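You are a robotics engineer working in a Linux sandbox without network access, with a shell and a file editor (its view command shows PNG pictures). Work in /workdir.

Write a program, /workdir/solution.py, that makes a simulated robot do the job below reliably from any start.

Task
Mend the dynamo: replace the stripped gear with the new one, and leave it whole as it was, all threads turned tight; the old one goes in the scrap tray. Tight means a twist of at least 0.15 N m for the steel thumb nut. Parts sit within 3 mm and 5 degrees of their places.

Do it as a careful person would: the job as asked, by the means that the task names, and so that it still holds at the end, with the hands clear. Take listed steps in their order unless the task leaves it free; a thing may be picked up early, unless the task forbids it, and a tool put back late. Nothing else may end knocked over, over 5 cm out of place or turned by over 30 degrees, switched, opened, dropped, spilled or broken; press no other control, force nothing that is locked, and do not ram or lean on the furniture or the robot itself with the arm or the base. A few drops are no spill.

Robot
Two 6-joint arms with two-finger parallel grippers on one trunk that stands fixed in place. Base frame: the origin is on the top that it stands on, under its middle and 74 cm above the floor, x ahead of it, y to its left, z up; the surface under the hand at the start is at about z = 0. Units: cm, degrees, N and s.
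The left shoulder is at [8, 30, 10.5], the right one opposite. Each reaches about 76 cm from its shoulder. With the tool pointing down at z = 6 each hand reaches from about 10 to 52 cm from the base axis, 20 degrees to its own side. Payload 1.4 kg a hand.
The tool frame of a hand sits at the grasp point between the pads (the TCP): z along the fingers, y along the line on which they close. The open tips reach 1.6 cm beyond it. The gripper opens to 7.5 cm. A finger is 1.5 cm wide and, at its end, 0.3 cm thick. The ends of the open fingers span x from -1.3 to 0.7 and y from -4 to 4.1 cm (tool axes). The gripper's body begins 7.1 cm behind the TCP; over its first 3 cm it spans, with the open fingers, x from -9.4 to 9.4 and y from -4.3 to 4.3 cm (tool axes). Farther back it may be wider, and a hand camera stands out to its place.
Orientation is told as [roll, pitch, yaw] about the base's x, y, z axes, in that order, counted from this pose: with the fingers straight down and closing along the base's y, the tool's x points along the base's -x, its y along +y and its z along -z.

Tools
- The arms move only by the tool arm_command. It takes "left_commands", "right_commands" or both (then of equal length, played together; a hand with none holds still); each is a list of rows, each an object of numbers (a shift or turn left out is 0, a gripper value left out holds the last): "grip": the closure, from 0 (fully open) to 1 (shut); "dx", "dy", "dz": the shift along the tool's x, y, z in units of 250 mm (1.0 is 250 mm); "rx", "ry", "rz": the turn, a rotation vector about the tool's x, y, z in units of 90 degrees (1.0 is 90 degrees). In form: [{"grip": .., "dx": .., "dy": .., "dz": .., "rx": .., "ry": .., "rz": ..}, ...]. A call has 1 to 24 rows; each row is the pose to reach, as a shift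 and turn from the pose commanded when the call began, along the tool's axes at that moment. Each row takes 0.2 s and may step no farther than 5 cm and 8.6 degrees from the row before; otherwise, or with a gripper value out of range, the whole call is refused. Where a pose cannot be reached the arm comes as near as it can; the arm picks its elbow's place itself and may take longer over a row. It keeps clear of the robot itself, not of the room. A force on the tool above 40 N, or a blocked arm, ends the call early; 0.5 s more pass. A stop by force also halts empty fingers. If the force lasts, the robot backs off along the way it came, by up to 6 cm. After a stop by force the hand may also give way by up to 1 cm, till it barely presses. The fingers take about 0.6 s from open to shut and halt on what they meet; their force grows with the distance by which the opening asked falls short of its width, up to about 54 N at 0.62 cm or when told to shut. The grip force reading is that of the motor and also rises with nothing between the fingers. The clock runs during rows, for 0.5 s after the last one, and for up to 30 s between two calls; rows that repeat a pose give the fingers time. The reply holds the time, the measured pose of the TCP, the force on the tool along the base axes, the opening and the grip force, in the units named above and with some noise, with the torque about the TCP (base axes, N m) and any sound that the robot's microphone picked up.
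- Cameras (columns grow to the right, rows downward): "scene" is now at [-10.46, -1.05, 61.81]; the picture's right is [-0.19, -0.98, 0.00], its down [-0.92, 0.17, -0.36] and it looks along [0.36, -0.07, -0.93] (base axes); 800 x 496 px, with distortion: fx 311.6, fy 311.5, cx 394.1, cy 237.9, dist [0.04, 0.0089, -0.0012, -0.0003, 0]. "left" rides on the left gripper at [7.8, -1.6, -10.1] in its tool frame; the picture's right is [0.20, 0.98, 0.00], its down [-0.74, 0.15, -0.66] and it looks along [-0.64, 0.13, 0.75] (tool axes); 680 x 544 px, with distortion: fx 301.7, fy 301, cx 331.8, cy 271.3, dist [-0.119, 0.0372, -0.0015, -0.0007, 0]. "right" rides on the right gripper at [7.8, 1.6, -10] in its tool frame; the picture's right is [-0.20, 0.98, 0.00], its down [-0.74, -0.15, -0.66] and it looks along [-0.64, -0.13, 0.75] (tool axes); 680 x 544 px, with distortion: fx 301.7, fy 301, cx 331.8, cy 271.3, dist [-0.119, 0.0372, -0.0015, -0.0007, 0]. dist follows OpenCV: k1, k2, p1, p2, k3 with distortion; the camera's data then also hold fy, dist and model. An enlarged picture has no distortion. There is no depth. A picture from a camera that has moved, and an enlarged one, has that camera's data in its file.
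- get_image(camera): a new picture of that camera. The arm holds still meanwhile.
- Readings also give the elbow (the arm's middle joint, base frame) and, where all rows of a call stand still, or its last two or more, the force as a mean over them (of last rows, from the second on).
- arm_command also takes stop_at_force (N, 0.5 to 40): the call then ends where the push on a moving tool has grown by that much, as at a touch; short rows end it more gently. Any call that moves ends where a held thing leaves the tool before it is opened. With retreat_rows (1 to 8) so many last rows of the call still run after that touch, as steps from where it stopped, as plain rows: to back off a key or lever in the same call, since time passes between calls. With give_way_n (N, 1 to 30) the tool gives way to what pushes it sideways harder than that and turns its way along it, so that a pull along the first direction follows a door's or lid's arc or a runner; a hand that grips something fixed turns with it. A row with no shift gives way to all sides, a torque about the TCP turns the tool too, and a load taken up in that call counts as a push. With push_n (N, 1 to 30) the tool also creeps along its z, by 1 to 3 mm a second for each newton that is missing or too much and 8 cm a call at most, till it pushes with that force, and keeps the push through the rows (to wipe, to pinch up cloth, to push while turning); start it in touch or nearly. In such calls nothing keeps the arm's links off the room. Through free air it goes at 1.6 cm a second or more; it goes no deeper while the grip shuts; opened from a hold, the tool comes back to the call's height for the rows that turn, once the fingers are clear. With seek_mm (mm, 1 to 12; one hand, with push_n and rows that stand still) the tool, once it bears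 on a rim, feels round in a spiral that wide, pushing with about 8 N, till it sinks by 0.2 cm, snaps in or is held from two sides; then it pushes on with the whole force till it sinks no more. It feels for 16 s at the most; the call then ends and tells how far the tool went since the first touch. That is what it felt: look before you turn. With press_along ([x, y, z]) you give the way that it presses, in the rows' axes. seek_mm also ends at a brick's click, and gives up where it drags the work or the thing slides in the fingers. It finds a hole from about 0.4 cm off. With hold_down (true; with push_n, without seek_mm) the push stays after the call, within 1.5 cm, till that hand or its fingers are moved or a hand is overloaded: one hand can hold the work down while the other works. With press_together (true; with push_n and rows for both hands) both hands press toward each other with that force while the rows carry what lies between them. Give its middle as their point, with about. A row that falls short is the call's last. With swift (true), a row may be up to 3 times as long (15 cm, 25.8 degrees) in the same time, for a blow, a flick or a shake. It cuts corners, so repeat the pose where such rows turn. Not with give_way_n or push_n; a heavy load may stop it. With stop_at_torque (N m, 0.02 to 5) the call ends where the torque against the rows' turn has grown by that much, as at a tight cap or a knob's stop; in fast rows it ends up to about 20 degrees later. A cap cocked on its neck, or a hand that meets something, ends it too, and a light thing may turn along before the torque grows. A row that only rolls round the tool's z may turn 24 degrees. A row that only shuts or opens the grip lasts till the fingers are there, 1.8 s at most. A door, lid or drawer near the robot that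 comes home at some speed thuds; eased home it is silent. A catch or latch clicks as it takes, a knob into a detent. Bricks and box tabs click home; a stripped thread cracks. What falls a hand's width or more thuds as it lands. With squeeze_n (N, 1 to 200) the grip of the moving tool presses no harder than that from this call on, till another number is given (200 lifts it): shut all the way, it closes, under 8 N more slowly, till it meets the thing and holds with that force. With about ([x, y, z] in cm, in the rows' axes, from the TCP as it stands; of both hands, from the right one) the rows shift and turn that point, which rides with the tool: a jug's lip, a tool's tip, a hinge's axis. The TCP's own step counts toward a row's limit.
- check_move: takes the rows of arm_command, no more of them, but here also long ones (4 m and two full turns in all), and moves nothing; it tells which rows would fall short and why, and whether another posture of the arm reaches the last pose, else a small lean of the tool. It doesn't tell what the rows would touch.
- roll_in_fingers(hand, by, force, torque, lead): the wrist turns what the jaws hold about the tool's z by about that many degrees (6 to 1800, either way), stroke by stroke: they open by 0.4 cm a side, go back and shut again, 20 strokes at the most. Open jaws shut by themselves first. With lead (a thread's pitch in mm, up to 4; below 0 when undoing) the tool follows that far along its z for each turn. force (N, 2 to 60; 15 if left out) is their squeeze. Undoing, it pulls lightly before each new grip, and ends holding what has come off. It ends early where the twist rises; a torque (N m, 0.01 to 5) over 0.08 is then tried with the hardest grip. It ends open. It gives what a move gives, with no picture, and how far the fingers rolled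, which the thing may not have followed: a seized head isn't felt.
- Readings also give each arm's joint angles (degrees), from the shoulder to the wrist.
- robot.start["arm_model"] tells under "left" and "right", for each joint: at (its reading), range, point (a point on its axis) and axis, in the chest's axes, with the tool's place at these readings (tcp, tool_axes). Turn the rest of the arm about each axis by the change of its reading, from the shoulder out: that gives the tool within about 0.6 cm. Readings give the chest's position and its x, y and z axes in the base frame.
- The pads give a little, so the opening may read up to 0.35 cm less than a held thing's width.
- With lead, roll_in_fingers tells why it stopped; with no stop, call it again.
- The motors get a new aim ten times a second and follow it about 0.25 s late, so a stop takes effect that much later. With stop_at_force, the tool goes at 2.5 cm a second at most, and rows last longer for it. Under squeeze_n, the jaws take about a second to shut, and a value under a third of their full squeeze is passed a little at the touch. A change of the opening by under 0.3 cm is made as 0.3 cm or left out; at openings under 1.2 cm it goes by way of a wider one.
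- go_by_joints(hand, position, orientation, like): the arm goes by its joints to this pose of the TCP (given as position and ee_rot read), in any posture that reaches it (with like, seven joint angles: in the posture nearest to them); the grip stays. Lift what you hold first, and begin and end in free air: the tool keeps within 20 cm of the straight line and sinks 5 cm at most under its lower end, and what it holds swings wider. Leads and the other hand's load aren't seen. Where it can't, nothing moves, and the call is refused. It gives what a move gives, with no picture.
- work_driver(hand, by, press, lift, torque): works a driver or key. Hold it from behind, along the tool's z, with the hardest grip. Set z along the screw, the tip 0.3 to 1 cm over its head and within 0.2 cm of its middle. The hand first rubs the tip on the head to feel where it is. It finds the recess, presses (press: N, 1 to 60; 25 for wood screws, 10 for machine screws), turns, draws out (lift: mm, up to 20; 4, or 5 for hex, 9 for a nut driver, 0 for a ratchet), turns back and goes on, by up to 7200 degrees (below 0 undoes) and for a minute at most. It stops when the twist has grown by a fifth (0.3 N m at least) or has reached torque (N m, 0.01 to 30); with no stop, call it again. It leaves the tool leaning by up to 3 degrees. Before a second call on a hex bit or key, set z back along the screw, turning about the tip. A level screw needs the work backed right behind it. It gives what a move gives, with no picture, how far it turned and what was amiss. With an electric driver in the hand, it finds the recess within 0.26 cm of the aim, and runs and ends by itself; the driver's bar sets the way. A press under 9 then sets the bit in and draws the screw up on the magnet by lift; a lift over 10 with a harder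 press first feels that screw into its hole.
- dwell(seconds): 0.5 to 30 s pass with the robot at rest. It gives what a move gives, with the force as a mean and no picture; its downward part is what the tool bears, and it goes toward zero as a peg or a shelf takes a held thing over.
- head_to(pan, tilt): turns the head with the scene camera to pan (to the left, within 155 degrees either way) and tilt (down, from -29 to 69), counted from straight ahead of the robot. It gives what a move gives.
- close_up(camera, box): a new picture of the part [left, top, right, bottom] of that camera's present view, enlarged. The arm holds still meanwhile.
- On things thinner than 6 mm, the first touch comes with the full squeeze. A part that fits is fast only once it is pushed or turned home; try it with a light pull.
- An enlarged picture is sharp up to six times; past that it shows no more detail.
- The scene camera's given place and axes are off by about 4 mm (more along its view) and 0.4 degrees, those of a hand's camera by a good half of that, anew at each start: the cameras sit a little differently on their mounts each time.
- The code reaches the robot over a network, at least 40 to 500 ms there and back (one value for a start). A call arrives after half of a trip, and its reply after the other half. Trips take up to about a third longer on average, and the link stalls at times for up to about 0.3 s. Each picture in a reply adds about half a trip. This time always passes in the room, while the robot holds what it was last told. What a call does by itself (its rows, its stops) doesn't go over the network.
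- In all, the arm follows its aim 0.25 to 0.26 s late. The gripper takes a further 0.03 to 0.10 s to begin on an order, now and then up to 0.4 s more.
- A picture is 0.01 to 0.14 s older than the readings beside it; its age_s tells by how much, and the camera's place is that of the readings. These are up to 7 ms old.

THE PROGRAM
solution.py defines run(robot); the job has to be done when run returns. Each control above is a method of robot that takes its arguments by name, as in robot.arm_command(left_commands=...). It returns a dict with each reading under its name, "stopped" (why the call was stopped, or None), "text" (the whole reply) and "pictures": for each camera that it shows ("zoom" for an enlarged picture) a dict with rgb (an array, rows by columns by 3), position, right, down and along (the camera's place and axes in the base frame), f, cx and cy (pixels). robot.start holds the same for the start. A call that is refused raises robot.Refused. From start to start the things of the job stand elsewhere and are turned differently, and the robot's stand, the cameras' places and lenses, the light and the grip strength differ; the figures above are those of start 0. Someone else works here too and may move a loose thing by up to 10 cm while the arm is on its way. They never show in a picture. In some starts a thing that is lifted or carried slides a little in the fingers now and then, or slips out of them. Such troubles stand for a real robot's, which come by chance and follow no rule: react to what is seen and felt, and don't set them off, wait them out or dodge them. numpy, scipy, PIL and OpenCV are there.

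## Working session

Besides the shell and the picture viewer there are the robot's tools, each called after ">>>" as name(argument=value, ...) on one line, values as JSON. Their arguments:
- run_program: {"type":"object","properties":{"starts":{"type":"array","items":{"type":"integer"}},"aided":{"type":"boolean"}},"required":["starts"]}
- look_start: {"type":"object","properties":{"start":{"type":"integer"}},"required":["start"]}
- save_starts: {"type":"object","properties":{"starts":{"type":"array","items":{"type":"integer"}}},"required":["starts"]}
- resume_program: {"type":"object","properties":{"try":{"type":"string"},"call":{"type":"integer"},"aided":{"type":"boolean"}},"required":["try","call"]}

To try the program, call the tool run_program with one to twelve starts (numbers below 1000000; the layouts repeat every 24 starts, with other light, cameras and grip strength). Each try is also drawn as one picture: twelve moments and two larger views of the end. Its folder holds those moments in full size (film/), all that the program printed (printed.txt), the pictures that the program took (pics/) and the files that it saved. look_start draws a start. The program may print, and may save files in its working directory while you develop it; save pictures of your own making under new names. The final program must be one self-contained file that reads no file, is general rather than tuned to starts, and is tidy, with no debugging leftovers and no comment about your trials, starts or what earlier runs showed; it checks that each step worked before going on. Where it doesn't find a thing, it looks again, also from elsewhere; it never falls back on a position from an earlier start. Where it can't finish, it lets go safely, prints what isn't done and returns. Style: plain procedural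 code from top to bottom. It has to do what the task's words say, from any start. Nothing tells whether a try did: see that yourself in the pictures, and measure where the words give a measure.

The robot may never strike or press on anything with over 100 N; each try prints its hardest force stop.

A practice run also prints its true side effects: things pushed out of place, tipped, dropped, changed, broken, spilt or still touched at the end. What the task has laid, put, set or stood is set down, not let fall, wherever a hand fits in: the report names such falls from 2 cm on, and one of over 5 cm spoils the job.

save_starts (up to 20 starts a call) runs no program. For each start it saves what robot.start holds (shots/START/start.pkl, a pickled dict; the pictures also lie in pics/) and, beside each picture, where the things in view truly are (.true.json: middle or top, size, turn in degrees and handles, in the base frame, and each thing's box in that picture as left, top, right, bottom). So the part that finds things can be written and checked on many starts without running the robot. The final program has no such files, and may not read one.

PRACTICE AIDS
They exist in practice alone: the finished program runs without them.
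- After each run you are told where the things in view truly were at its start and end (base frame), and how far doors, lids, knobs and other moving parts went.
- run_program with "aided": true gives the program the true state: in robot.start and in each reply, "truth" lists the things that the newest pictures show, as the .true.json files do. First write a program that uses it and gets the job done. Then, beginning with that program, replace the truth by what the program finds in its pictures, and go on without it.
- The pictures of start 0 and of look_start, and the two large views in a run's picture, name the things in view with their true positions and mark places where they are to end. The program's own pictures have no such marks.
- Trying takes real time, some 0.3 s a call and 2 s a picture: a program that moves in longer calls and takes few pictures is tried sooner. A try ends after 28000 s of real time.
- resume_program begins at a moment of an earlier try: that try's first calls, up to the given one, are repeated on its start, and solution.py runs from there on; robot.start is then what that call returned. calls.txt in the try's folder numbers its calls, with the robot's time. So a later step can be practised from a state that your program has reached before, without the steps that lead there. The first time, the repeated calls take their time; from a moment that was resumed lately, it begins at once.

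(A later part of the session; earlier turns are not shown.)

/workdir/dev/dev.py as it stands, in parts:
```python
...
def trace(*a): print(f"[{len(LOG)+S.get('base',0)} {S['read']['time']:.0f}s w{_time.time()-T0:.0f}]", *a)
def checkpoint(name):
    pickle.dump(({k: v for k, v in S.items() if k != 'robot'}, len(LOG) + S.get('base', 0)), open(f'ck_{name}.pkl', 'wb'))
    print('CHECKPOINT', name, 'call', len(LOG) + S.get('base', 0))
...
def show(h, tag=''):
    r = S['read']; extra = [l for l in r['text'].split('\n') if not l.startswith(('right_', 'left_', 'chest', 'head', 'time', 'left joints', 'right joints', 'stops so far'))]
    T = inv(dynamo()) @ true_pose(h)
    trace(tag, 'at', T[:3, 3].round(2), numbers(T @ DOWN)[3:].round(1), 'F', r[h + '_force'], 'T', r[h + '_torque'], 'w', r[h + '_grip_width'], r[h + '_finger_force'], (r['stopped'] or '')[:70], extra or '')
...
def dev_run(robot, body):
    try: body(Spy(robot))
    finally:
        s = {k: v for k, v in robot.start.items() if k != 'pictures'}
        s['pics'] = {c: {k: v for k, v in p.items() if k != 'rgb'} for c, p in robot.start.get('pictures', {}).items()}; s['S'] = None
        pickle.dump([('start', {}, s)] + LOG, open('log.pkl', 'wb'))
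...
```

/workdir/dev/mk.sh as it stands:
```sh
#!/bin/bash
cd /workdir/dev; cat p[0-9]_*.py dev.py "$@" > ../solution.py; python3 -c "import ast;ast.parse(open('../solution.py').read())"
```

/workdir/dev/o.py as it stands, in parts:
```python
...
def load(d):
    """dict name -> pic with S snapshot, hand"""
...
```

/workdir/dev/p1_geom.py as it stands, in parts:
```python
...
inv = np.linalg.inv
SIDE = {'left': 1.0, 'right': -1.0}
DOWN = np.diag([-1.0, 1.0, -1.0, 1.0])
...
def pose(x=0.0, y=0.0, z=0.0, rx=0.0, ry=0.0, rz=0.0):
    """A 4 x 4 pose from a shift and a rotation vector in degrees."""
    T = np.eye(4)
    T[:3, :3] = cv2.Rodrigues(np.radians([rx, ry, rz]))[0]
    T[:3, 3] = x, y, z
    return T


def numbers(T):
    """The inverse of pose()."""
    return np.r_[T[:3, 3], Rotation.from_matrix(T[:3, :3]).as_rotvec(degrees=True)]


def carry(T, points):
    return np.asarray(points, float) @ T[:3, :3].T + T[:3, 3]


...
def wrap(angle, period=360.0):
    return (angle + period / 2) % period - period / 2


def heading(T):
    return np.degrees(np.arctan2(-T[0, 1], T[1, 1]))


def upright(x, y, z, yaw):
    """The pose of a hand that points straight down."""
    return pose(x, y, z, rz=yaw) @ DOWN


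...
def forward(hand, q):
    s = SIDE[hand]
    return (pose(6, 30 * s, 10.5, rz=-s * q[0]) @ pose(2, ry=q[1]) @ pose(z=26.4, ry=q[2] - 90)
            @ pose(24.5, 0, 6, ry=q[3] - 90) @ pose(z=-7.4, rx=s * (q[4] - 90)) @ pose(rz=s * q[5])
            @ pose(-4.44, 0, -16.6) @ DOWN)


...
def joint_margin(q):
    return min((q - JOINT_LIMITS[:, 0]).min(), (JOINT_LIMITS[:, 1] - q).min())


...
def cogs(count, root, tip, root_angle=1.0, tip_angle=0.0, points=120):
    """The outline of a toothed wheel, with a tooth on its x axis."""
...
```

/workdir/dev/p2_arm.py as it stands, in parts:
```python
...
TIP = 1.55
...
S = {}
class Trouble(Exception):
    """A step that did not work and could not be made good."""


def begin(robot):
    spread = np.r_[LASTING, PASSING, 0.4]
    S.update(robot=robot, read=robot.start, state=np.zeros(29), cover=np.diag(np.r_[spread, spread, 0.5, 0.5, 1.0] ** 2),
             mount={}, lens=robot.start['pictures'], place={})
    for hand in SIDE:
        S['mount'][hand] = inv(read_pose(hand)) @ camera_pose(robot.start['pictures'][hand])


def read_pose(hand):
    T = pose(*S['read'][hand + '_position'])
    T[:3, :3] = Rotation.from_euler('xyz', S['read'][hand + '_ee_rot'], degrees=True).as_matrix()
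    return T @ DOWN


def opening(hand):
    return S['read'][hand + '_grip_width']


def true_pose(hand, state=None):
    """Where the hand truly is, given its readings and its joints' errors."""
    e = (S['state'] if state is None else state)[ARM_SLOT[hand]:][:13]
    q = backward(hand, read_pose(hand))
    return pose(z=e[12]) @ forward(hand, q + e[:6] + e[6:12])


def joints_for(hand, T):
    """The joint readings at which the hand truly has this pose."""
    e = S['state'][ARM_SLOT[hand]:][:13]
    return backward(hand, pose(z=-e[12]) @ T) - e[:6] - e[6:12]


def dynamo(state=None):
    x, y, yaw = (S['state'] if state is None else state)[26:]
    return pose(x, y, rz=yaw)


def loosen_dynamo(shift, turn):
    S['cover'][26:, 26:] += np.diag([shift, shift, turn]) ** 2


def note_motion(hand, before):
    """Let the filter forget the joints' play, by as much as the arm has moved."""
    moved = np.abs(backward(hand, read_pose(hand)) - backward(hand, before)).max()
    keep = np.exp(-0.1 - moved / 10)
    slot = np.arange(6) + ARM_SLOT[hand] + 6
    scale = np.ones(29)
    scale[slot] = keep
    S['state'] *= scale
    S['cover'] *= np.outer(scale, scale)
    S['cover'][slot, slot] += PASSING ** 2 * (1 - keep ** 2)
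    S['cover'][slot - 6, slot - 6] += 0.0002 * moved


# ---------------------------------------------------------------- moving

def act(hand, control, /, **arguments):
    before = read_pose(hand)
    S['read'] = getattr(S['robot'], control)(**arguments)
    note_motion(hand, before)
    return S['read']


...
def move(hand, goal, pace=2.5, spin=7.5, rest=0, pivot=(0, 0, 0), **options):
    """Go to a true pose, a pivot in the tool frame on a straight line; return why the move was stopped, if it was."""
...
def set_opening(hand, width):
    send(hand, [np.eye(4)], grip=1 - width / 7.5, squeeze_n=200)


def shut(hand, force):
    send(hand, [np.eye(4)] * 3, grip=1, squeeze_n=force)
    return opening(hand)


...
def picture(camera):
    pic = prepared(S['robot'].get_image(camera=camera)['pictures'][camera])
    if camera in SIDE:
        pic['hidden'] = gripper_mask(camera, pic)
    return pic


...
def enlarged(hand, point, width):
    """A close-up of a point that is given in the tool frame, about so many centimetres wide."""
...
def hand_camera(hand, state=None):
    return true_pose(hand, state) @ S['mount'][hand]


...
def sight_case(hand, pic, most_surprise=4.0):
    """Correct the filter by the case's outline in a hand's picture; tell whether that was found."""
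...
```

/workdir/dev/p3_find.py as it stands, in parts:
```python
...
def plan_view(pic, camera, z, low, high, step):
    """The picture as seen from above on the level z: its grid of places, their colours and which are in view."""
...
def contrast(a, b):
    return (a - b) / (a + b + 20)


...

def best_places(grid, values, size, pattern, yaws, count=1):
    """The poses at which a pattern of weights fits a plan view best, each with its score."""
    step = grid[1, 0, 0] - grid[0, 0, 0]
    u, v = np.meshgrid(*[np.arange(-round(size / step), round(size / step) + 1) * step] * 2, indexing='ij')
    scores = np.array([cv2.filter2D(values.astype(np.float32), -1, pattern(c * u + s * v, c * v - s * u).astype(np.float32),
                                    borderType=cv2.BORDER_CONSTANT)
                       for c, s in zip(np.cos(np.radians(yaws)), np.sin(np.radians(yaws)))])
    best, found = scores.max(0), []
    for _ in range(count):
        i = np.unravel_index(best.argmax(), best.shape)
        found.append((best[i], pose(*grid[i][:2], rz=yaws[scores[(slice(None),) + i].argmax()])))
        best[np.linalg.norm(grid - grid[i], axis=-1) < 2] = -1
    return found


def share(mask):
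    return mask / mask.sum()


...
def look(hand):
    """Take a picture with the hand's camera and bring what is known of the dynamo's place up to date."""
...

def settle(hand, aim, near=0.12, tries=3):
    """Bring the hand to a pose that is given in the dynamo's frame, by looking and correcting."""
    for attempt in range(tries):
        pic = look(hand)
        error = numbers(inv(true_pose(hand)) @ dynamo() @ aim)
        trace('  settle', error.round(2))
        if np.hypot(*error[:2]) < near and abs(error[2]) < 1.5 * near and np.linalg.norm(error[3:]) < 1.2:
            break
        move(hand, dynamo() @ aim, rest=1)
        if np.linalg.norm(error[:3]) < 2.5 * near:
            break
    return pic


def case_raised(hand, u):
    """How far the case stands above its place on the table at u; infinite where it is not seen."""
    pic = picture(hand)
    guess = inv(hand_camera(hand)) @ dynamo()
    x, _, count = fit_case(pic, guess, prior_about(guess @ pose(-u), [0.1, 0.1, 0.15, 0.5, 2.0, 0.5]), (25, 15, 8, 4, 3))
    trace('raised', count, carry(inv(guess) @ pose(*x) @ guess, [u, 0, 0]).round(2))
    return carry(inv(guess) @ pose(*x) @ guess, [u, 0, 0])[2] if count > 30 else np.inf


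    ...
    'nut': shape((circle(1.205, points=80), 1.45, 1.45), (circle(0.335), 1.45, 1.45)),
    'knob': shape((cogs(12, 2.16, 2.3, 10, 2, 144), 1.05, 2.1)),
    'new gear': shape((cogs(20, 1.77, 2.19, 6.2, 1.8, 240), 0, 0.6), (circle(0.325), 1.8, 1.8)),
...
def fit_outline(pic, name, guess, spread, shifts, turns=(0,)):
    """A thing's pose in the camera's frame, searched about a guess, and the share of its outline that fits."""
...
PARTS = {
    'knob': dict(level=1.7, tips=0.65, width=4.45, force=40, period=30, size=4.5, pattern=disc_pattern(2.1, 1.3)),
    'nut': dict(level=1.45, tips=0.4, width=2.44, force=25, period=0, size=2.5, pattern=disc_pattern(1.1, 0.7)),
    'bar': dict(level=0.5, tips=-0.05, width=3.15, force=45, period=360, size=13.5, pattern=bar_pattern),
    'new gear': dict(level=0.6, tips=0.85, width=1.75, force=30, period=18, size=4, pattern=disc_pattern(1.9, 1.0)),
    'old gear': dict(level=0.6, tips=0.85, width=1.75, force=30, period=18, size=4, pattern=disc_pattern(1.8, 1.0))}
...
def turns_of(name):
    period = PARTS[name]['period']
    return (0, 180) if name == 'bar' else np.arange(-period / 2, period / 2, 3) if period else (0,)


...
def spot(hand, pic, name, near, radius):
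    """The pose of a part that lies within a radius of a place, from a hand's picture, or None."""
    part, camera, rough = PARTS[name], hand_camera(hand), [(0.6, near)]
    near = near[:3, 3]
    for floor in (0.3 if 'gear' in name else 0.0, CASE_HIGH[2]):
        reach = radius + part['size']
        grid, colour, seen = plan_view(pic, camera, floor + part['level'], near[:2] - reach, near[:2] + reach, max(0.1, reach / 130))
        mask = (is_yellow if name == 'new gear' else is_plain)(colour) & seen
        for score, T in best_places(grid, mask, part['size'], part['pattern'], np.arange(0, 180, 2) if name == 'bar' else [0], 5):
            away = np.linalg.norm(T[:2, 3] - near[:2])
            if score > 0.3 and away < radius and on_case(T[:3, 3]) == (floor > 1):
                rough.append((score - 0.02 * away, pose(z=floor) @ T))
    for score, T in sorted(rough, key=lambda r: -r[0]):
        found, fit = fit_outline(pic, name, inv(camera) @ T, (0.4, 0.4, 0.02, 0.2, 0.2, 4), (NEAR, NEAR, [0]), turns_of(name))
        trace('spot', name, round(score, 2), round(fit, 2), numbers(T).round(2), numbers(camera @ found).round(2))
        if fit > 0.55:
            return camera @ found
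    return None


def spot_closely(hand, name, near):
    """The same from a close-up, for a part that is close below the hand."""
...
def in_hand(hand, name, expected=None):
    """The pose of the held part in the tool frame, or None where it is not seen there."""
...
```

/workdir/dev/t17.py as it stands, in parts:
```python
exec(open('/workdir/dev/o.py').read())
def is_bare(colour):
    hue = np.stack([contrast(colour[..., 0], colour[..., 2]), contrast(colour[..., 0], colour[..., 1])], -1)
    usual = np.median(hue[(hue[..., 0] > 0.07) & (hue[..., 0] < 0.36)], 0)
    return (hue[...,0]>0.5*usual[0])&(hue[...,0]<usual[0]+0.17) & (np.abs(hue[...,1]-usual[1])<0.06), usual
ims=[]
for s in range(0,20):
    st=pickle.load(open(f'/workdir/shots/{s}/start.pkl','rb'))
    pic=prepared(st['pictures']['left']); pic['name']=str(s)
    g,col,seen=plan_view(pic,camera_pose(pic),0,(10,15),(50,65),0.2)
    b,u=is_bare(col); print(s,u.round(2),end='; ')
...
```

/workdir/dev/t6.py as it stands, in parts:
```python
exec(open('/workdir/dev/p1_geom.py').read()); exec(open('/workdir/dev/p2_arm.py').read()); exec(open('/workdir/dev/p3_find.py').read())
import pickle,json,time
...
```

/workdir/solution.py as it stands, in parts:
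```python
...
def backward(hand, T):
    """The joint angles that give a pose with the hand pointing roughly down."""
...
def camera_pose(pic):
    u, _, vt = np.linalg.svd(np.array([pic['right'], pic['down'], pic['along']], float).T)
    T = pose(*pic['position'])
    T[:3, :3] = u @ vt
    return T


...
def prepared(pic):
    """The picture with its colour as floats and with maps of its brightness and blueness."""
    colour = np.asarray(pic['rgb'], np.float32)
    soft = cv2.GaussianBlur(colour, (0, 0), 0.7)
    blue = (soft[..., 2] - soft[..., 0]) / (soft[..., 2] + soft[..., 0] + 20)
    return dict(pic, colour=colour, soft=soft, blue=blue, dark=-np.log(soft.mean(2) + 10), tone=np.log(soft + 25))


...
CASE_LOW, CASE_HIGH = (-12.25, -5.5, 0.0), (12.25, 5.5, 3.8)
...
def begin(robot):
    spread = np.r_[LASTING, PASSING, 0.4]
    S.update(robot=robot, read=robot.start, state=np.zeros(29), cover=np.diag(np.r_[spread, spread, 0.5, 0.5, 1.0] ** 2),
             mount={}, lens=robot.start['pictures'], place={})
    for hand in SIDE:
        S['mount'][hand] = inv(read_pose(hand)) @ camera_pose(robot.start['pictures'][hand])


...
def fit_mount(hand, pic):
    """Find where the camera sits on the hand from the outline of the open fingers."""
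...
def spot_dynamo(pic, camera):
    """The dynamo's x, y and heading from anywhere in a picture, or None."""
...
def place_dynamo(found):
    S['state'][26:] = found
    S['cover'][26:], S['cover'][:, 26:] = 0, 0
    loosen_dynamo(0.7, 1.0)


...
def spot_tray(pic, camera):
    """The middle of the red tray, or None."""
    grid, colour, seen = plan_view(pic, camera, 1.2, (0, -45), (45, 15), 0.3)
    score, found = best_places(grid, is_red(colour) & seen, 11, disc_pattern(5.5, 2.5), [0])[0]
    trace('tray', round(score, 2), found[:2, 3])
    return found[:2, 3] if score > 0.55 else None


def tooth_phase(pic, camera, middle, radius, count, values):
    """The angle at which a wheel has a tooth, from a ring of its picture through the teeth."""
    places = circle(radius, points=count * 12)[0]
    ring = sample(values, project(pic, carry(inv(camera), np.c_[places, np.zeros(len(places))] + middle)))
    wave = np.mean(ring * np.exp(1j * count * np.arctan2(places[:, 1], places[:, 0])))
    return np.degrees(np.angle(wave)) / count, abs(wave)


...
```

```bash
cd /workdir/dev; mkdir -p old; cp p*.py old/; 
python3 - <<'E'
import re
s=open('p2_arm.py').read()
s=s.replace('''    """A step that did not work and could not be made good."""
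''','''    """A step that did not work and could not be made good."""


class Slipped(Exception):
    """What a hand held has left it."""
''')
s=s.replace("mount={}, lens=robot.start['pictures'], place={})","mount={}, lens=robot.start['pictures'], place={}, held=dict.fromkeys(SIDE), heard='')")
s=s.replace('''    note_motion(hand, before)
    return S['read']


def send(hand, steps, grip=None, **options):
    """Play poses that are given in the frame of the tool as it is now."""
    rows = []
    for step in steps:
        values = numbers(step) / [25, 25, 25, 90, 90, 90]
        rows.append(dict(zip(('dx', 'dy', 'dz', 'rx', 'ry', 'rz'), map(float, values))))
        if grip is not None:
            rows[-1]['grip'] = float(grip)
    return act(hand, 'arm_command', **{hand + '_commands': rows}, **options)
''','''    S['heard'] += str(S['read'].get('heard') or '')
    note_motion(hand, before)
    odd(hand, control, arguments)
    name = S['held'][hand]
    if name and opening(hand) < PARTS[name]['width'] - 0.6:
        lose(hand)
    return S['read']


def lose(hand):
    """Note that the held part has fallen, and about where."""
    name, here = S['held'][hand], true_pose(hand)
    S['held'][hand] = None
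    S['place'][hand, name] = pose(*here[:2, 3], rz=heading(here))
    raise Slipped(f'the {name} has slipped out of the {hand} hand')


def rows_of(steps, **more):
    return [dict(zip(('dx', 'dy', 'dz', 'rx', 'ry', 'rz'), map(float, numbers(step) / [25, 25, 25, 90, 90, 90])), **more)
            for step in steps]


def send(hand, steps, grip=None, **options):
    """Play poses that are given in the frame of the tool as it is now."""
    rows = rows_of(steps) if grip is None else rows_of(steps, grip=float(grip))
    return act(hand, 'arm_command', **{hand + '_commands': rows}, **options)


def reachable(hand, goal):
    q = joints_for(hand, goal)
    if joint_margin(q) < 0 or abs(q[5]) > 108:
        return False
    step = inv(read_pose(hand)) @ forward(hand, q)
    rows = rows_of([step @ pose(z=-4), step])
    return 'fall short: row 2' not in S['robot'].check_move(**{hand + '_commands': rows})['text']
''')
open('p2_arm.py','w').write(s)
E
grep -rn "fall short" /workdir/runs/018_start0/printed.txt /workdir/runs/017_start0/printed.txt /workdir/runs/016_start0/printed.txt | cut -c1-900 | head; python3 - <<'E'
import pickle
for d in ('016','017','018','019'):
    try: L=pickle.load(open(f'/workdir/runs/{d}_start0/log.pkl','rb'))
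    except Exception as e: print(d,e); continue
    seen=set()
    for k,a,e in L:
        if k=='check_move':
            t=e['text']; key=t[:60]+str(len(t)//40)
            if key not in seen: seen.add(key); print(d,repr(t[:700]), list(e.keys()))
L=pickle.load(open(f'/workdir/runs/022_start0/log.pkl','rb'))
print([ (e.get('heard')) for k,a,e in L if e.get('heard')])
E
```

```text
017 "left hand would fall short: row 1, 2 (row 1: the arm would meet the robot's body; short by 1.6 cm and 24.0 degrees; no clear posture reaches the last pose from here)" ['stopped', 'text', 'left hand would fall short', 'pics', 'S']
017 "left hand would fall short: row 1, 2 (row 1: the arm would meet the robot's body; short by 1.1 cm and 9.0 degrees; no clear posture reaches the last pose from here; it does with the tool turned by [8.0, 29.0, 0.0] degrees about the base axes)" ['stopped', 'text', 'left hand would fall short', 'pics', 'S']
017 "left hand would fall short: row 2 (row 2: the arm would meet the robot's body; short by 8.8 cm and 0.0 degrees; no clear posture reaches the last pose from here; it does with the tool turned by [-26.0, 15.0, 0.0] degrees about the base axes)" ['stopped', 'text', 'left hand would fall short', 'pics', 'S']
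017 "left hand would fall short: row 2 (row 2: the arm would meet the robot's body; short by 10.2 cm and 0.0 degrees; no clear posture reaches the last pose from here)" ['stopped', 'text', 'left hand would fall short', 'pics', 'S']
017 'left hand would fall short: row 1, 2 (row 1: joint 4 at its end (1 is at the shoulder); short by 0.3 cm and 3.0 degrees; no clear posture reaches the last pose from here; it does with the tool turned by [8.0, 29.0, 0.0] degrees about the base axes)' ['stopped', 'text', 'left hand would fall short', 'pics', 'S']
017 "left hand would fall short: row 2 (row 2: the arm would meet the robot's body; short by 9.8 cm and 0.0 degrees; no clear posture reaches the last pose from here; it does with the tool turned by [0.0, 30.0, 0.0] degrees about the base axes)" ['stopped', 'text', 'left hand would fall short', 'pics', 'S']
017 'every row is in reach' ['stopped', 'text', 'every row is in reach', 'pics', 'S']
017 'left hand would fall short: row 1, 2 (row 1: joint 4 at its end (1 is at the shoulder); short by 0.6 cm and 2.0 degrees; no clear posture reaches the last pose from here)' ['stopped', 'text', 'left hand would fall short', 'pics', 'S']
['snap']
```

```bash
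cd /workdir/dev; python3 - <<'E'
s=open('p2_arm.py').read()
s=s.replace('''    q = joints_for(hand, goal)
    if joint_margin(q) < 0 or abs(q[5]) > 108:
        return False
    step = inv(read_pose(hand)) @ forward(hand, q)
    rows = rows_of([step @ pose(z=-4), step])
    return 'fall short: row 2' not in S['robot'].check_move(**{hand + '_commands': rows})['text']
''','''    """Whether the hand can come down to this pose from above."""
    q = joints_for(hand, goal)
    if joint_margin(q) < 0 or abs(q[5]) > 108:
        return False
    step = inv(read_pose(hand)) @ forward(hand, q)
    verdict = S['robot'].check_move(**{hand + '_commands': rows_of([step @ pose(z=goal[2, 3] - 11), step])})['text']
    return '2' not in verdict.split('(')[0]
''')
open('p2_arm.py','w').write(s)

s=open('p3_find.py').read()
s=s.replace("cogs(12, 2.16, 2.3, 10, 2, 144), 1.05, 2.1)","cogs(12, 2.2, 2.345, 10, 2, 144), 1.12, 2.17)")
s=s.replace("width=4.45, force=40","width=4.42, force=40").replace("force=45, period=360","force=45, period=180")
s=s.replace('''    return (0, 180) if name == 'bar' else np.arange(-period / 2, period / 2, 3) if period else (0,)''',
'''    return np.arange(-period / 2, period / 2, 3) if 0 < period < 90 else (0,)''')
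s=s.replace('''def best_places(grid, values, size, pattern, yaws, count=1):''','''def is_bare(colour):
    """Of the table's own colour."""
    hue = np.stack([contrast(colour[..., 0], colour[..., 2]), contrast(colour[..., 0], colour[..., 1])], -1)
    wood = hue[(hue[..., 0] > 0.07) & (hue[..., 0] < 0.36)]
    usual = np.median(wood, 0) if len(wood) else np.ones(2)
    return (hue[..., 0] > 0.5 * usual[0]) & (hue[..., 0] < usual[0] + 0.17) & (np.abs(hue[..., 1] - usual[1]) < 0.06)


def best_places(grid, values, size, pattern, yaws, count=1, bias=0.0):''')
s=s.replace("    best, found = scores.max(0), []","    best, found = scores.max(0) + bias, []")
a=s.index('def settle('); b=s.index('def case_raised(')
s=s[:a]+s[b:]
s=s.replace('''    part, camera, rough = PARTS[name], hand_camera(hand), [(0.6, near)]
    near = near[:3, 3]
''','''    part, camera, rough = PARTS[name], hand_camera(hand), [(0.6, near)]
    near, yaw = near[:3, 3], heading(near)
''')
s=s.replace('''                rough.append((score - 0.02 * away, pose(z=floor) @ T))''','''                turn = yaw + wrap(heading(T) - yaw, 180) if name == 'bar' else yaw
                rough.append((score - 0.02 * away, pose(*T[:2, 3], floor, rz=turn)))''')
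s+='''

def level_on_axis(hand, name, home):
    """The level of a part's foot where it is on its stud, pin or shaft, or None where it is not there."""
    pic = picture(hand) if name == 'bar' else enlarged(
        hand, carry(inv(true_pose(hand)) @ dynamo() @ home, [0, 0, PARTS[name]['level']]), 2.4 * PARTS[name]['size'])
    case = inv(hand_camera(hand)) @ dynamo()
    found, fit = fit_outline(pic, name, case @ home, (0.03, 0.03, 0.5, 0.3, 0.3, 0.3 if name == 'bar' else 4),
                             ([0], [0], np.arange(-0.3, 1.0, 0.05)), turns_of(name))
    x, y, z = (inv(home) @ inv(case) @ found)[:3, 3]
    trace('on axis', name, round(fit, 2), numbers(inv(home) @ inv(case) @ found).round(2))
    return home[2, 3] + z if fit > 0.5 and np.hypot(x, y) < 0.25 else None
'''
open('p3_find.py','w').write(s)
E
cat > p4_handle.py <<'E'


# ---------------------------------------------------------------- handling parts

STUD = {'left': -10.0, 'right': 10.0}
ALONG = {'left': 0.0, 'right': 180.0}
SHAFT, PIN = -3.48, 1.56
TRAVEL = 12.5
SWERVE = [pose(z=-0.4), pose(0.45, 0, -0.7, 1, 0, 2), pose(0, 0.45, -0.7, 0, 1, 2), pose(z=-0.6), pose(z=-0.3), np.eye(4)]


def home_of(hand, name):
    """A part's place in the dynamo's frame."""
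    return {'knob': pose(SHAFT, 0, 6.65), 'bar': pose(0, 0, 5.98), 'nut': pose(STUD[hand], 0, 6.45)}.get(name, pose(PIN, 0, 4.0))


def over(u, v, z, yaw):
    return dynamo() @ upright(u, v, z, yaw)


def rest_pose(hand):
    return upright(21, 30 * SIDE[hand], 13, 0)


def rise(hand, z=TRAVEL, **options):
    goal = true_pose(hand)
    goal[2, 3] = z
    return move(hand, goal, **options)


def go(hand, goal, height=TRAVEL):
    """Up, across at a safe height and carefully down."""
    here = true_pose(hand)
    if np.linalg.norm(goal[:2, 3] - here[:2, 3]) > 1.5 or abs(wrap(heading(goal) - heading(here))) > 20:
        if here[2, 3] < height - 0.5:
            rise(hand, height)
        if goal[2, 3] < height - 0.5:
            move(hand, pose(z=height - goal[2, 3]) @ goal)
    move(hand, goal)


def retire(hand):
    go(hand, rest_pose(hand))


def lower(hand, goal, force=6):
    """Go down the last bit slowly, till the goal or till something is met."""
    for _ in range(3):
        before = true_pose(hand)[2, 3]
        stopped = move(hand, goal, pace=0.15, stop_at_force=force)
        left = true_pose(hand)[2, 3] - goal[2, 3]
        trace('  lower', left.round(2), S['read'][hand + '_force'], bool(stopped))
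        if not stopped or left < 0.5 or before - true_pose(hand)[2, 3] < 0.15:
            return


def settle(hand, aim, near=0.12):
    """Bring the open hand down to a pose that is given in the dynamo's frame, by looking and correcting."""
    for _ in range(8):
        look(hand)
        goal = dynamo() @ aim
        error = numbers(inv(true_pose(hand)) @ goal)
        trace('  settle', error.round(2))
        if np.hypot(*error[:2]) < near and abs(error[2]) < 1.5 * near and np.linalg.norm(error[3:]) < 1.2:
            return
        if np.hypot(*error[:2]) > (1.5 if error[2] > 1.5 else 0.7):
            above = pose(z=max(10.5, aim[2, 3] + 2) - aim[2, 3]) @ goal
            rise(hand, max(above[2, 3], true_pose(hand)[2, 3]))
            go(hand, above, above[2, 3])
        elif error[2] > 1:
            move(hand, goal, pace=0.5, stop_at_force=15)
        else:
            move(hand, goal, rest=1)
            if np.linalg.norm(error[:3]) < 2.5 * near:
                return
    if np.linalg.norm(error[:3]) > 0.5:
        raise Trouble(f'the {hand} hand does not get to its place on the dynamo')


def grip(hand, name, force=None):
    if abs(shut(hand, force or PARTS[name]['force']) - PARTS[name]['width']) < 0.25:
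        S['held'][hand] = name
    trace('  grip', name, opening(hand), S['read'][hand + '_finger_force'])
    return S['held'][hand] == name


def let_go(hand, name):
    S['held'][hand] = None
    set_opening(hand, PARTS[name]['width'] + 1.8)


def grasp_yaws(hand, name, thing):
    """The hand's headings for taking up a part or setting it down, the best first."""
    if name == 'bar':
        return heading(thing) + np.array([0, 180])
    u, v, _ = carry(inv(dynamo()), thing[:3, 3])
    away = np.array([u - np.clip(u, -11.5, 11.5), v])
    reach = thing[:2, 3] - [6, 30 * SIDE[hand]]
    yaw = np.degrees(np.arctan2(reach[1], reach[0])) + (45 * SIDE[hand] if np.linalg.norm(reach) < 18 else 0)
    turns = np.array([0, 30, -30, 60, -60, 90, -90, 180])
    if np.linalg.norm(away) < 6:
        yaw, turns = heading(dynamo()) + np.degrees(np.arctan2(away[1], away[0])), np.array([0, 30, -30, 180, 150, 210, 60, -60])
    if name == 'knob':
        yaw += wrap(heading(thing) - yaw, 30)
    return yaw + turns * SIDE[hand]


def grasp_pose(hand, name, thing):
    for yaw in grasp_yaws(hand, name, thing):
        grasp = upright(*thing[:3, 3] + [0, 0, PARTS[name]['tips'] + TIP], yaw)
        if reachable(hand, grasp):
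            return grasp
    raise Trouble(f'the {name} is out of reach')


def viewpoints(hand, name, near):
    """Poses from which the hand's camera sees a place: from straight above, then from round about."""
    x, y = near[:2, 3]
    views = []
    for dx, dy in ((0, 0), (-6, 0), (5, 0), (0, -9), (0, 9), (-12, 0)):
        place = np.clip(x + dx, 12, 40 if abs(y + dy) > 40 else 28), y + dy, TRAVEL
        for yaw in grasp_yaws(hand, name, near):
            q = joints_for(hand, upright(*place, yaw))
            if joint_margin(q) > -4 and abs(q[5]) < 108 and np.hypot(place[0] - 6, place[1] - 30 * SIDE[hand]) > 13:
                views.append(upright(*place, yaw))
                break
    return views


def find(hand, name):
    """Look for a part where it was last known to be and round about."""
    near = S['place'][hand, name]
    for view in viewpoints(hand, name, near):
        go(hand, view)
        pic = picture(hand)
        sight_case(hand, pic)
        found = spot(hand, pic, name, near, 15)
        if found is not None:
            S['place'][hand, name] = found
            return found
    raise Trouble(f'the {name} is not to be found')


def pick(hand, name):
    """Take up a part that lies about; give its pose in the tool frame."""
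    for _ in range(5):
        let_go(hand, name)
        near = find(hand, name)
        grasp = grasp_pose(hand, name, near)
        go(hand, pose(z=4.0) @ grasp)
        found = spot_closely(hand, name, near)
        if found is None:
            continue
        turn = wrap(heading(found) - heading(near)) if name in ('bar', 'knob') else 0
        grasp = upright(*found[:2, 3], np.clip(found[2, 3], near[2, 3] - 0.2, near[2, 3] + 0.2) + PARTS[name]['tips'] + TIP,
                        heading(grasp) + turn)
        S['place'][hand, name] = found
        move(hand, pose(z=1.0) @ grasp, pace=0.5, stop_at_force=15)
        lower(hand, grasp, 10)
        if grip(hand, name):
            rise(hand, grasp[2, 3] + 2, pace=0.7)
            held = in_hand(hand, name, DOWN @ pose(z=-TIP - PARTS[name]['tips'], rz=heading(found) - heading(grasp)))
            if held is not None:
                return held
            lower(hand, grasp)
    raise Trouble(f'the {name} could not be taken up')


def set_down(hand, name, place, goal):
    """Lower what is held till it stands at a place, and let go; goal is the hand's pose then."""
    go(hand, pose(z=1.2) @ goal, min(true_pose(hand)[2, 3], TRAVEL))
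    lower(hand, pose(z=-0.45) @ goal)
    let_go(hand, name)
    S['place'][hand, name] = place


def footprint(name):
    if name == 'bar':
        return lambda u, v: share((np.abs(u) < 13) & (np.abs(v) < 2.8) | (np.hypot(u, v) < 4.2))
    return lambda u, v: share(np.hypot(u, v) < 4.2)


def bare_place(name, liked, yaws):
    """A pose on the bare table beside the left arm, near the one liked, where a part can be laid down."""
    for view in (upright(25, 44, TRAVEL, 90), upright(19, 44, TRAVEL, 60), upright(28, 41, TRAVEL, 90)):
        go('left', view)
        grid, colour, seen = plan_view(picture('left'), hand_camera('left'), 0, (5, 30), (50, 62), 0.25)
        reach = np.linalg.norm(grid[..., :2] - [6, 30], axis=-1)
        bias = -0.003 * np.linalg.norm(grid[..., :2] - liked, axis=-1) - ((reach < 18) | (reach > 32) | (grid[..., 1] < 40))
        score, place = best_places(grid, is_bare(colour) & seen, 14, footprint(name), yaws, bias=bias)[0]
        trace('bare', name, round(score, 3), numbers(place).round(1))
        if score > 0.92:
            return place
    raise Trouble(f'there is no room to lay the {name} down')


def pass_with_bar(goal):
    """Carry the bar lengthwise through the gap in front of the left arm's foot."""
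    rise('left', 11)
    start = true_pose('left')[1, 3]
    gates = [upright(21, 22, 11, -90), upright(21, 40, 11, -62)]
    for gate in gates if goal[1, 3] > start else gates[::-1]:
        if min(start, goal[1, 3]) - 2 < gate[1, 3] < max(start, goal[1, 3]) + 2:
            move('left', gate)


def part_pose(hand, held):
    return inv(dynamo()) @ true_pose(hand) @ held


def still_held(hand, name, held):
    """Measure anew how a part sits in the hand."""
    found = in_hand(hand, name, held)
    if found is None:
        send(hand, [np.eye(4)] * 3)
        found = in_hand(hand, name, held)
    return held if found is None else found


def hover(hand, name, held, target):
    """Hold a part at a pose in the dynamo's frame. As the joints stick, each correction ends on the same path."""
    holes = [[u, 0, 0] for u in (STUD.values() if name == 'bar' else [0])]
    for _ in range(3):
        look(hand)
        goal = dynamo() @ target @ inv(held)
        if np.linalg.norm(goal[:2, 3] - true_pose(hand)[:2, 3]) < 1.5:
            break
        go(hand, pose(z=max(11 - goal[2, 3], 1)) @ goal, 11)
    move(hand, dynamo() @ target @ inv(held), pace=1.2)
    held = still_held(hand, name, held)
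    for attempt in range(7):
        step = inv(true_pose(hand)) @ dynamo() @ target @ inv(held)
        if np.linalg.norm(step[:3, 3]) > 1.5 or np.linalg.norm(numbers(step)[3:]) > 5:
            go(hand, dynamo() @ target @ inv(held), 11)
        else:
            send(hand, [step @ swerve for swerve in SWERVE])
        look(hand)
        miss = carry(part_pose(hand, held), holes) - carry(target, holes)
        trace('  hover', miss.round(2).tolist(), numbers(inv(target) @ part_pose(hand, held))[3:].round(1))
        if np.linalg.norm(miss[:, :2], axis=1).max() < 0.05 + 0.01 * attempt:
            break
    return held


def thread_on(hand, name, held, target, depth, deep_enough):
    """Lower a held part over its pin, studs or shaft from a pose just above; give its pose in the hand."""
    for shift in ((0, 0), (0, 0), (0.08, 0), (-0.08, 0), (0, 0.08), (0, -0.08)):
        held = hover(hand, name, held, pose(*shift) @ target)
        top = true_pose(hand)[2, 3]
        lower(hand, pose(z=target[2, 3] - part_pose(hand, held)[2, 3] - depth) @ true_pose(hand), 8)
        held = still_held(hand, name, held)
        look(hand)
        trace('threaded', name, numbers(part_pose(hand, held)).round(2), S['read'][hand + '_force'])
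        if part_pose(hand, held)[2, 3] < deep_enough:
            return held
        rise(hand, top + 0.2, pace=0.5)
    raise Trouble(f'the {name} does not go on')


def yaw_at_roll(hand, place, roll):
    """The heading that the hand has over this place when its last joint reads roll."""
    yaw = heading(forward(hand, joints_for(hand, upright(*place, 0)) * [1, 1, 1, 1, 1, 0]))
    for _ in range(12):
        yaw += np.clip(roll - SIDE[hand] * joints_for(hand, upright(*place, yaw))[5], -40, 40) * 0.8
    return yaw


def stroke_ends(hand):
    """The least and the greatest heading, in the dynamo's frame, that the wrist can take on its nut."""
    place = carry(dynamo(), [STUD[hand], 0, 8.6])
    return [yaw_at_roll(hand, place, roll) - heading(dynamo()) for roll in (-111, 111)]


def comes_free(hand, u):
    """Lift what is gripped a little; where the case comes along, go down again."""
    look(hand)
    start, lifted = true_pose(hand)[2, 3], 0.0
    for step in (0.6, 0.6):
        send(hand, [pose(z=-step * f) for f in (0.33, 0.67, 1)])
        lifted += step
        gap = true_pose(hand)[2, 3] - start - case_raised(hand, u)
        trace(f'pulled {lifted} gap {gap:.2f}', S['read'][hand + '_force'])
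        if gap < 0.4 * lifted:
            send(hand, [pose(z=lifted * f) for f in (0.33, 0.67, 1)])
            loosen_dynamo(0.1, 0.4)
            return False
    return True


def seat_level(hand, name):
    """Look from above whether a part is on its stud, pin or shaft; give its foot's level, or None."""
    home = home_of(hand, name)
    for back, turn in ((1.5, 0), (1.5, 35), (3.0, -35)):
        go(hand, dynamo() @ pose(home[0, 3], rz=ALONG[hand] + turn) @ upright(-back, 0, 11.5, 0), 11.5)
        look(hand)
        level = level_on_axis(hand, name, home)
        if level is not None:
            return level
    return None
E
git --version 2>/dev/null; rm -f p4_job.py; ls p*
```

```text
p1_geom.py
p2_arm.py
p3_find.py
p4_handle.py
```

```bash
cd /workdir/dev; cat > p5_job.py <<'E'


# ---------------------------------------------------------------- taking apart

def find_dynamo():
    """Find the dynamo, and roughly the scrap tray, with the scene camera."""
    pic = prepared(S['robot'].start['pictures']['scene'])
    for pan, tilt in ((0, 69), (30, 65), (-30, 65), (0, 50), (0, 69)):
        found = spot_dynamo(pic, camera_pose(pic))
        if found is not None:
            place_dynamo(found)
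            S['tray'] = spot_tray(pic, camera_pose(pic))
            return
        S['read'] = S['robot'].head_to(pan=pan, tilt=tilt)
        pic = picture('scene')
    raise Trouble('the dynamo is not to be found')


def wake(hand):
    """Learn how a hand and its camera truly sit, from its own fingers and from three views of the dynamo."""
    y, z = read_pose(hand)[1:3, 3]
    move(hand, upright(22, y, max(z, 13), 0))
    for turn in (0, 30, -30):
        move(hand, rest_pose(hand) @ pose(rz=turn))
        if fit_mount(hand, picture(hand)):
            break
    else:
        raise Trouble(f'the {hand} camera does not show its fingers')
    for share_of_stud, yaw in ((0.9, -20), (0.5, 25), (0.7, 0)):
        move(hand, over(share_of_stud * STUD[hand], 0, TRAVEL + 0.5, ALONG[hand] + yaw))
        look(hand)


def take_off(hand, name, level):
    """Grip a part on the dynamo and draw it off upward; give its pose in the tool frame."""
    yaw = 200 if hand == 'right' else 0
    home = home_of(hand, name)
    aim = upright(home[0, 3], 0, level + PARTS[name]['tips'] + TIP, yaw)
    for _ in range(3):
        let_go(hand, name)
        go(hand, over(home[0, 3], 0, 11, yaw), 11)
        settle(hand, aim)
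        if not grip(hand, name):
            continue
        rise(hand, aim[2, 3] + 2.2, pace=0.3)
        raised = case_raised(hand, home[0, 3])
        if raised < 0.5 or np.isinf(raised):
            rise(hand, max(11, aim[2, 3] + 3))
            return DOWN @ pose(z=-TIP - PARTS[name]['tips'], rz=-yaw)
        lower(hand, dynamo() @ aim, 20)
    raise Trouble(f'the {name} does not come off')


def grip_nut(hand, level, yaw, force):
    let_go(hand, 'nut')
    aim = upright(STUD[hand], 0, level + PARTS['nut']['tips'] + TIP, yaw)
    if np.linalg.norm((dynamo() @ aim - true_pose(hand))[:3, 3]) < 1:
        move(hand, dynamo() @ aim, pace=1.5, spin=18, swift=True, rest=1)
    else:
        go(hand, over(STUD[hand], 0, 11, yaw), 11)
    settle(hand, aim)
    if not grip(hand, 'nut', force):
        S['place'][hand, 'nut'] = dynamo() @ home_of(hand, 'nut')
        raise Slipped(f'the {hand} hand has missed its nut')


def undo_nut(hand, level):
    """Unscrew a nut, stroke by stroke, till it lifts off; give its pose in the tool frame."""
    for stroke in range(18):
        first, last = stroke_ends(hand)
        grip_nut(hand, level, first, 200 if stroke == 0 else None)
        level = min(level + (last - first) / 3600, 7.15)
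        move(hand, over(STUD[hand], 0, level + PARTS['nut']['tips'] + TIP, last), spin=10.5, swift=True)
        show(hand, f'undo {stroke} {level:.2f}')
        loosen_dynamo(0.05, 0.25)
        if level > 7.05 and comes_free(hand, STUD[hand]):
            return DOWN @ pose(z=-TIP - PARTS['nut']['tips'])
    raise Trouble('a nut does not come off')


def after_slip(hand, name, slip):
    """Tell of a slip; give the part's level where it has stayed on its stud, pin or shaft."""
    print(slip)
    let_go(hand, name)
    rise(hand)
    away = (S['place'][hand, name] - dynamo() @ home_of(hand, name))[:2, 3]
    return seat_level(hand, name) if np.linalg.norm(away) < 2.5 else None


def get_hold(hand, name, level):
    if level is None:
        return pick(hand, name)
    return undo_nut(hand, level) if name == 'nut' else take_off(hand, name, level)


def remove(hand, name, put_away):
    """Take a part off the dynamo and put it away; take it up again where it slips out."""
    level = home_of(hand, name)[2, 3]
    for _ in range(5):
        try:
            if put_away(hand, name, get_hold(hand, name, level)):
                return
            level = None
        except Slipped as slip:
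            level = after_slip(hand, name, slip)
    raise Trouble(f'the {name} could not be put away')


def park(hand, name, held):
    """Stand a part at the place chosen for it, a nut on the case beside its stud."""
    place = dynamo() @ pose(0.9 * STUD[hand], 3.2, CASE_HIGH[2]) if name == 'nut' else S['parking']
    if name == 'bar':
        pass_with_bar(place)
    if name == 'nut':
        rise(hand, 10.3, pace=0.7)
        look(hand)
    goal = grasp_pose(hand, name, place)
    set_down(hand, name, pose(*place[:3, 3], rz=heading(goal @ held)), goal)
    return True


def find_tray(hand):
    near = pose(*(S['tray'] if S['tray'] is not None else rest_pose(hand)[:2, 3]))
    for view in viewpoints(hand, 'old gear', near):
        go(hand, view, 10.5)
        pic = picture(hand)
        S['tray'] = spot_tray(pic, hand_camera(hand))
        if S['tray'] is not None:
            return pose(*S['tray'], 0.4)
    raise Trouble('the scrap tray is not to be found')


def scrap(hand, name, held):
    """Lay the old gear in the scrap tray; tell whether it is then seen there."""
    place = find_tray(hand)
    for _ in range(3):
        goal = grasp_pose(hand, name, place)
        go(hand, pose(z=4) @ goal, 10.5)
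        middle = spot_tray(picture(hand), hand_camera(hand))
        if middle is not None and np.linalg.norm(middle - place[:2, 3]) < 1.5:
            break
        place = find_tray(hand)
    set_down(hand, name, place, goal)
    gear = find(hand, name)
    middle = spot_tray(picture(hand), hand_camera(hand))
    return np.linalg.norm(gear[:2, 3] - (find_tray(hand)[:2, 3] if middle is None else middle)) < 4.5


# ---------------------------------------------------------------- putting together

def put_gear_on(hand, name, held):
    """Set the new gear on its pin with its teeth between those of the large gear."""
    go(hand, over(PIN + 2, 0, 10.5, 0), 10.5)
    look(hand)
    middle = carry(dynamo(), [SHAFT, 0, 4.6])
    pic = enlarged(hand, carry(inv(true_pose(hand)), middle), 9)
    phase, strength = tooth_phase(pic, inv(dynamo()) @ hand_camera(hand), [SHAFT, 0, 4.6], 3.0, 30,
                                  contrast(pic['soft'][..., 0], pic['soft'][..., 2]))
    trace('phase', round(phase, 1), round(strength, 3))
    held = still_held(hand, name, held)
    base = heading(DOWN @ held)
    held = thread_on(hand, name, held, pose(PIN, 0, 6.0, rz=base + wrap(9 - 1.5 * phase - base, 18)), 2.15, 5.2)
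    for turn in (5, -10, 15, -20, 25, -15):
        if part_pose(hand, held)[2, 3] < 4.25:
            break
        move(hand, true_pose(hand) @ held @ pose(rz=turn) @ inv(held), spin=1.5, pivot=held[:3, 3], push_n=4)
        held = still_held(hand, name, held)
        look(hand)
        trace('wiggled', numbers(part_pose(hand, held)).round(2))
    let_go(hand, name)


def put_bar_on(hand, name, held):
    pass_with_bar(dynamo())
    go(hand, over(0, 0, 11, -heading(DOWN @ held)), 11)
    thread_on(hand, name, still_held(hand, name, held), pose(0, 0, 7.8), 2.1, 6.25)
    let_go(hand, name)


def start_nut(hand, held):
    """Turn a held nut onto its stud till a light pull no longer lifts it off."""
    u = STUD[hand]
    for shift in ((0, 0), (0, 0), (0.08, 0), (-0.08, 0), (0, 0.08), (0, -0.08)):
        first, last = stroke_ends(hand)
        base = heading(DOWN @ held)
        go(hand, over(u, 0, 10.5, last), 10.5)
        held = hover(hand, 'nut', still_held(hand, 'nut', held), pose(*shift) @ pose(u, 0, 7.4, rz=last + base))
        lower(hand, pose(z=-0.6) @ true_pose(hand), 5)
        for yaw in np.linspace(last, first, 3)[1:]:
            look(hand)
            goal = dynamo() @ pose(u, 0, part_pose(hand, held)[2, 3], rz=yaw + base) @ inv(held)
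            move(hand, goal, pivot=held[:3, 3], push_n=4)
            show(hand, 'starting')
        loosen_dynamo(0.05, 0.25)
        send(hand, [np.eye(4)] * 3, push_n=1)
        if not comes_free(hand, u):
            return
    raise Trouble('a nut does not take on its thread')


def twist_home(hand):
    """Turn a gripped nut on in small steps; tell whether the twist has come to well above what counts as tight."""
    twists = []
    while len(twists) < 14 and abs(backward(hand, read_pose(hand))[5]) < 114:
        twists.append(send(hand, [pose(rz=3)] * 3)[hand + '_torque'][2])
        if len(twists) > 1 and np.mean(twists[-2:]) > 0.42:
            trace('twists', twists)
            return True
    trace('twists', twists)
    return False


def do_up_nut(hand, level):
    """Screw a started nut down, lightly gripped at first and with the hardest grip near its seat."""
    seat = home_of(hand, 'nut')[2, 3]
    for stroke in range(16):
        first, last = stroke_ends(hand)
        after = max(level - (last - first) / 3600, seat)
        late = after < seat + 0.06
        grip_nut(hand, level, last, 200 if late else None)
        level = after
        goal = over(STUD[hand], 0, level + PARTS['nut']['tips'] + TIP, first)
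        stopped = move(hand, goal, stop_at_torque=0.22) if late else move(hand, goal, spin=10.5, swift=True)
        show(hand, f'do up {stroke} {level:.2f}')
        loosen_dynamo(0.05, 0.25)
        if late and stopped and twist_home(hand):
            send(hand, [pose(rz=-4)])
            let_go(hand, 'nut')
            return
    raise Trouble('a nut does not get tight')


def put_nut_on(hand, name, held):
    start_nut(hand, held)
    do_up_nut(hand, 7.0)


def put_knob_on(hand, name, held):
    base = heading(DOWN @ held)
    yaw = 0 if abs(base) < 45 else base + wrap(-base, 30)
    go(hand, over(SHAFT, 0, 11.5, yaw - base), 11.5)
    thread_on(hand, name, still_held(hand, name, held), pose(SHAFT, 0, 7.8, rz=yaw), 0.95, 7.25)
    shut(hand, 200)
    S['heard'] = ''
    for force in (24, 30, 30):
        send(hand, [np.eye(4)] * 10, push_n=force)
        show(hand, 'pushed')
        if 'snap' in S['heard']:
            break
    send(hand, [np.eye(4)] * 6, push_n=2)
    let_go(hand, name)


def install(hand, name, put_on):
    """Take up a part and fit it to the dynamo, till it is seen to sit at its place."""
    level, home = None, home_of(hand, name)
    for _ in range(5):
        try:
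            put_on(hand, name, get_hold(hand, name, level))
            S['place'][hand, name] = dynamo() @ home
            level = seat_level(hand, name)
            if level is not None and level < home[2, 3] + 0.2:
                return
        except Slipped as slip:
            level = after_slip(hand, name, slip)
    raise Trouble(f'the {name} could not be brought to its place')


# ---------------------------------------------------------------- the job

def survey():
    find_dynamo()
    wake('left')
    S['place']['left', 'new gear'] = pose(*rest_pose('left')[:2, 3], 0.3)
    find('left', 'new gear')


def knob_off():
    S['parking'] = bare_place('knob', (14, 48), [0])
    remove('left', 'knob', park)


def left_nut_off():
    remove('left', 'nut', park)
    retire('left')


def right_nut_off():
    wake('right')
    remove('right', 'nut', park)
    retire('right')


def bar_off():
    S['parking'] = bare_place('bar', (28, 44), [0, 15, -15, 30])
    remove('left', 'bar', park)
    retire('left')


def old_gear_out():
    remove('right', 'old gear', scrap)
    retire('right')


def new_gear_in():
    install('left', 'new gear', put_gear_on)


def bar_on():
    install('left', 'bar', put_bar_on)


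def left_nut_on():
    install('left', 'nut', put_nut_on)
    retire('left')


def right_nut_on():
    install('right', 'nut', put_nut_on)
    retire('right')


def knob_on():
    install('left', 'knob', put_knob_on)
    retire('left')


STEPS = [('finding the dynamo and the new gear', survey), ('taking the knob off', knob_off),
         ('taking the left nut off', left_nut_off), ('taking the right nut off', right_nut_off),
         ('taking the cover bar off', bar_off), ('putting the stripped gear in the scrap tray', old_gear_out),
         ('fitting the new gear', new_gear_in), ('putting the cover bar back', bar_on),
         ('screwing the left nut tight', left_nut_on), ('screwing the right nut tight', right_nut_on),
         ('pressing the knob on', knob_on)]


def stand_down(hand):
    """Set down what the hand still holds, open it and lift it clear."""
    name = S['held'][hand]
    if name:
        S['held'][hand] = None
        goal = true_pose(hand)
        goal[2, 3] = PARTS[name]['tips'] + TIP - 0.3
        lower(hand, goal)
        let_go(hand, name)
    rise(hand, max(TRAVEL, true_pose(hand)[2, 3]))


def run(robot):
    begin(robot)
    for done, (_, step) in enumerate(STEPS):
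        try:
            step()
        except (Trouble, robot.Refused) as trouble:
            print(f'Stopped, as {trouble}. Not done: ' + '; '.join(text for text, _ in STEPS[done:]) + '.')
            for hand in SIDE:
                stand_down(hand)
            return
    print('The dynamo is mended, and the stripped gear lies in the scrap tray.')
E
cat >> dev.py <<'E'
def odd(hand, control, a):
    r = S['read']; st = r.get('stopped') or ''
    expected = ('changed by as much' in st and 'stop_at_force' in a) or 'torque grew' in st
    extra = [l for l in r['text'].split('\n') if not l.startswith(('right_', 'left_', 'chest', 'head', 'time', 'left joints', 'right joints', 'stops so far', 'stopped'))]
    if (st and not expected) or extra: trace('ODD', hand, true_pose(hand)[:3, 3].round(1), st[:200], [e[:200] for e in extra], 'w', opening(hand), 'F', r[hand + '_force'])
def steps_from(robot, first=0, last=99):
    import traceback
    for i, (text, step) in list(enumerate(STEPS))[first:last]:
        checkpoint(str(i)); trace('=====', i, text)
        try: step()
        except Exception as e:
            print(traceback.format_exc()[-900:]); trace('FAILED', i, text, e); return
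    trace('ALL DONE')
E
cat > full.py <<'E'
def body(robot):
    begin(robot); steps_from(robot)
def run(robot): dev_run(robot,body)
E
./mk.sh full.py; cd ..; python3 -m pyflakes solution.py 2>&1 | head; python3 -c "import solution"; wc solution.py
```

```text
python3.13: No module named pyflakes
 1469  8311 63552 solution.py
```

```bash
cd /workdir/dev; sed -i '/send(hand, \[pose(rz=-4)\])/d' p5_job.py; ./mk.sh full.py; cat > names.py <<'E'
import ast,builtins,sys
src=open('/workdir/solution.py').read(); t=ast.parse(src)
top=set(dir(builtins))
for n in t.body:
    if isinstance(n,(ast.FunctionDef,ast.ClassDef)): top.add(n.name)
    elif isinstance(n,(ast.Import,ast.ImportFrom)): top|={(a.asname or a.name).split('.')[0] for a in n.names}
    else: top|={x.id for x in ast.walk(n) if isinstance(x,ast.Name) and isinstance(x.ctx,ast.Store)}
used=set()
for n in t.body:
    loc={x.id for x in ast.walk(n) if isinstance(x,ast.Name) and isinstance(x.ctx,ast.Store)}|{x.arg for x in ast.walk(n) if isinstance(x,ast.arg)}|{x.name for x in ast.walk(n) if isinstance(x,(ast.FunctionDef,ast.ExceptHandler))}|{(a.asname or a.name) for x in ast.walk(n) if isinstance(x,ast.Import) for a in x.names}
    for x in ast.walk(n):
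        if isinstance(x,ast.Name) and isinstance(x.ctx,ast.Load):
            used.add(x.id)
            if x.id not in top and x.id not in loc: print('undefined',x.id,x.lineno)
print('unused',sorted(top-set(dir(builtins))-used))
E
python3 names.py
```

```text
undefined DBG 640
unused ['on_plane', 'os', 'restore', 'restore_log', 'run', 'truth', 'zoom_at']
```

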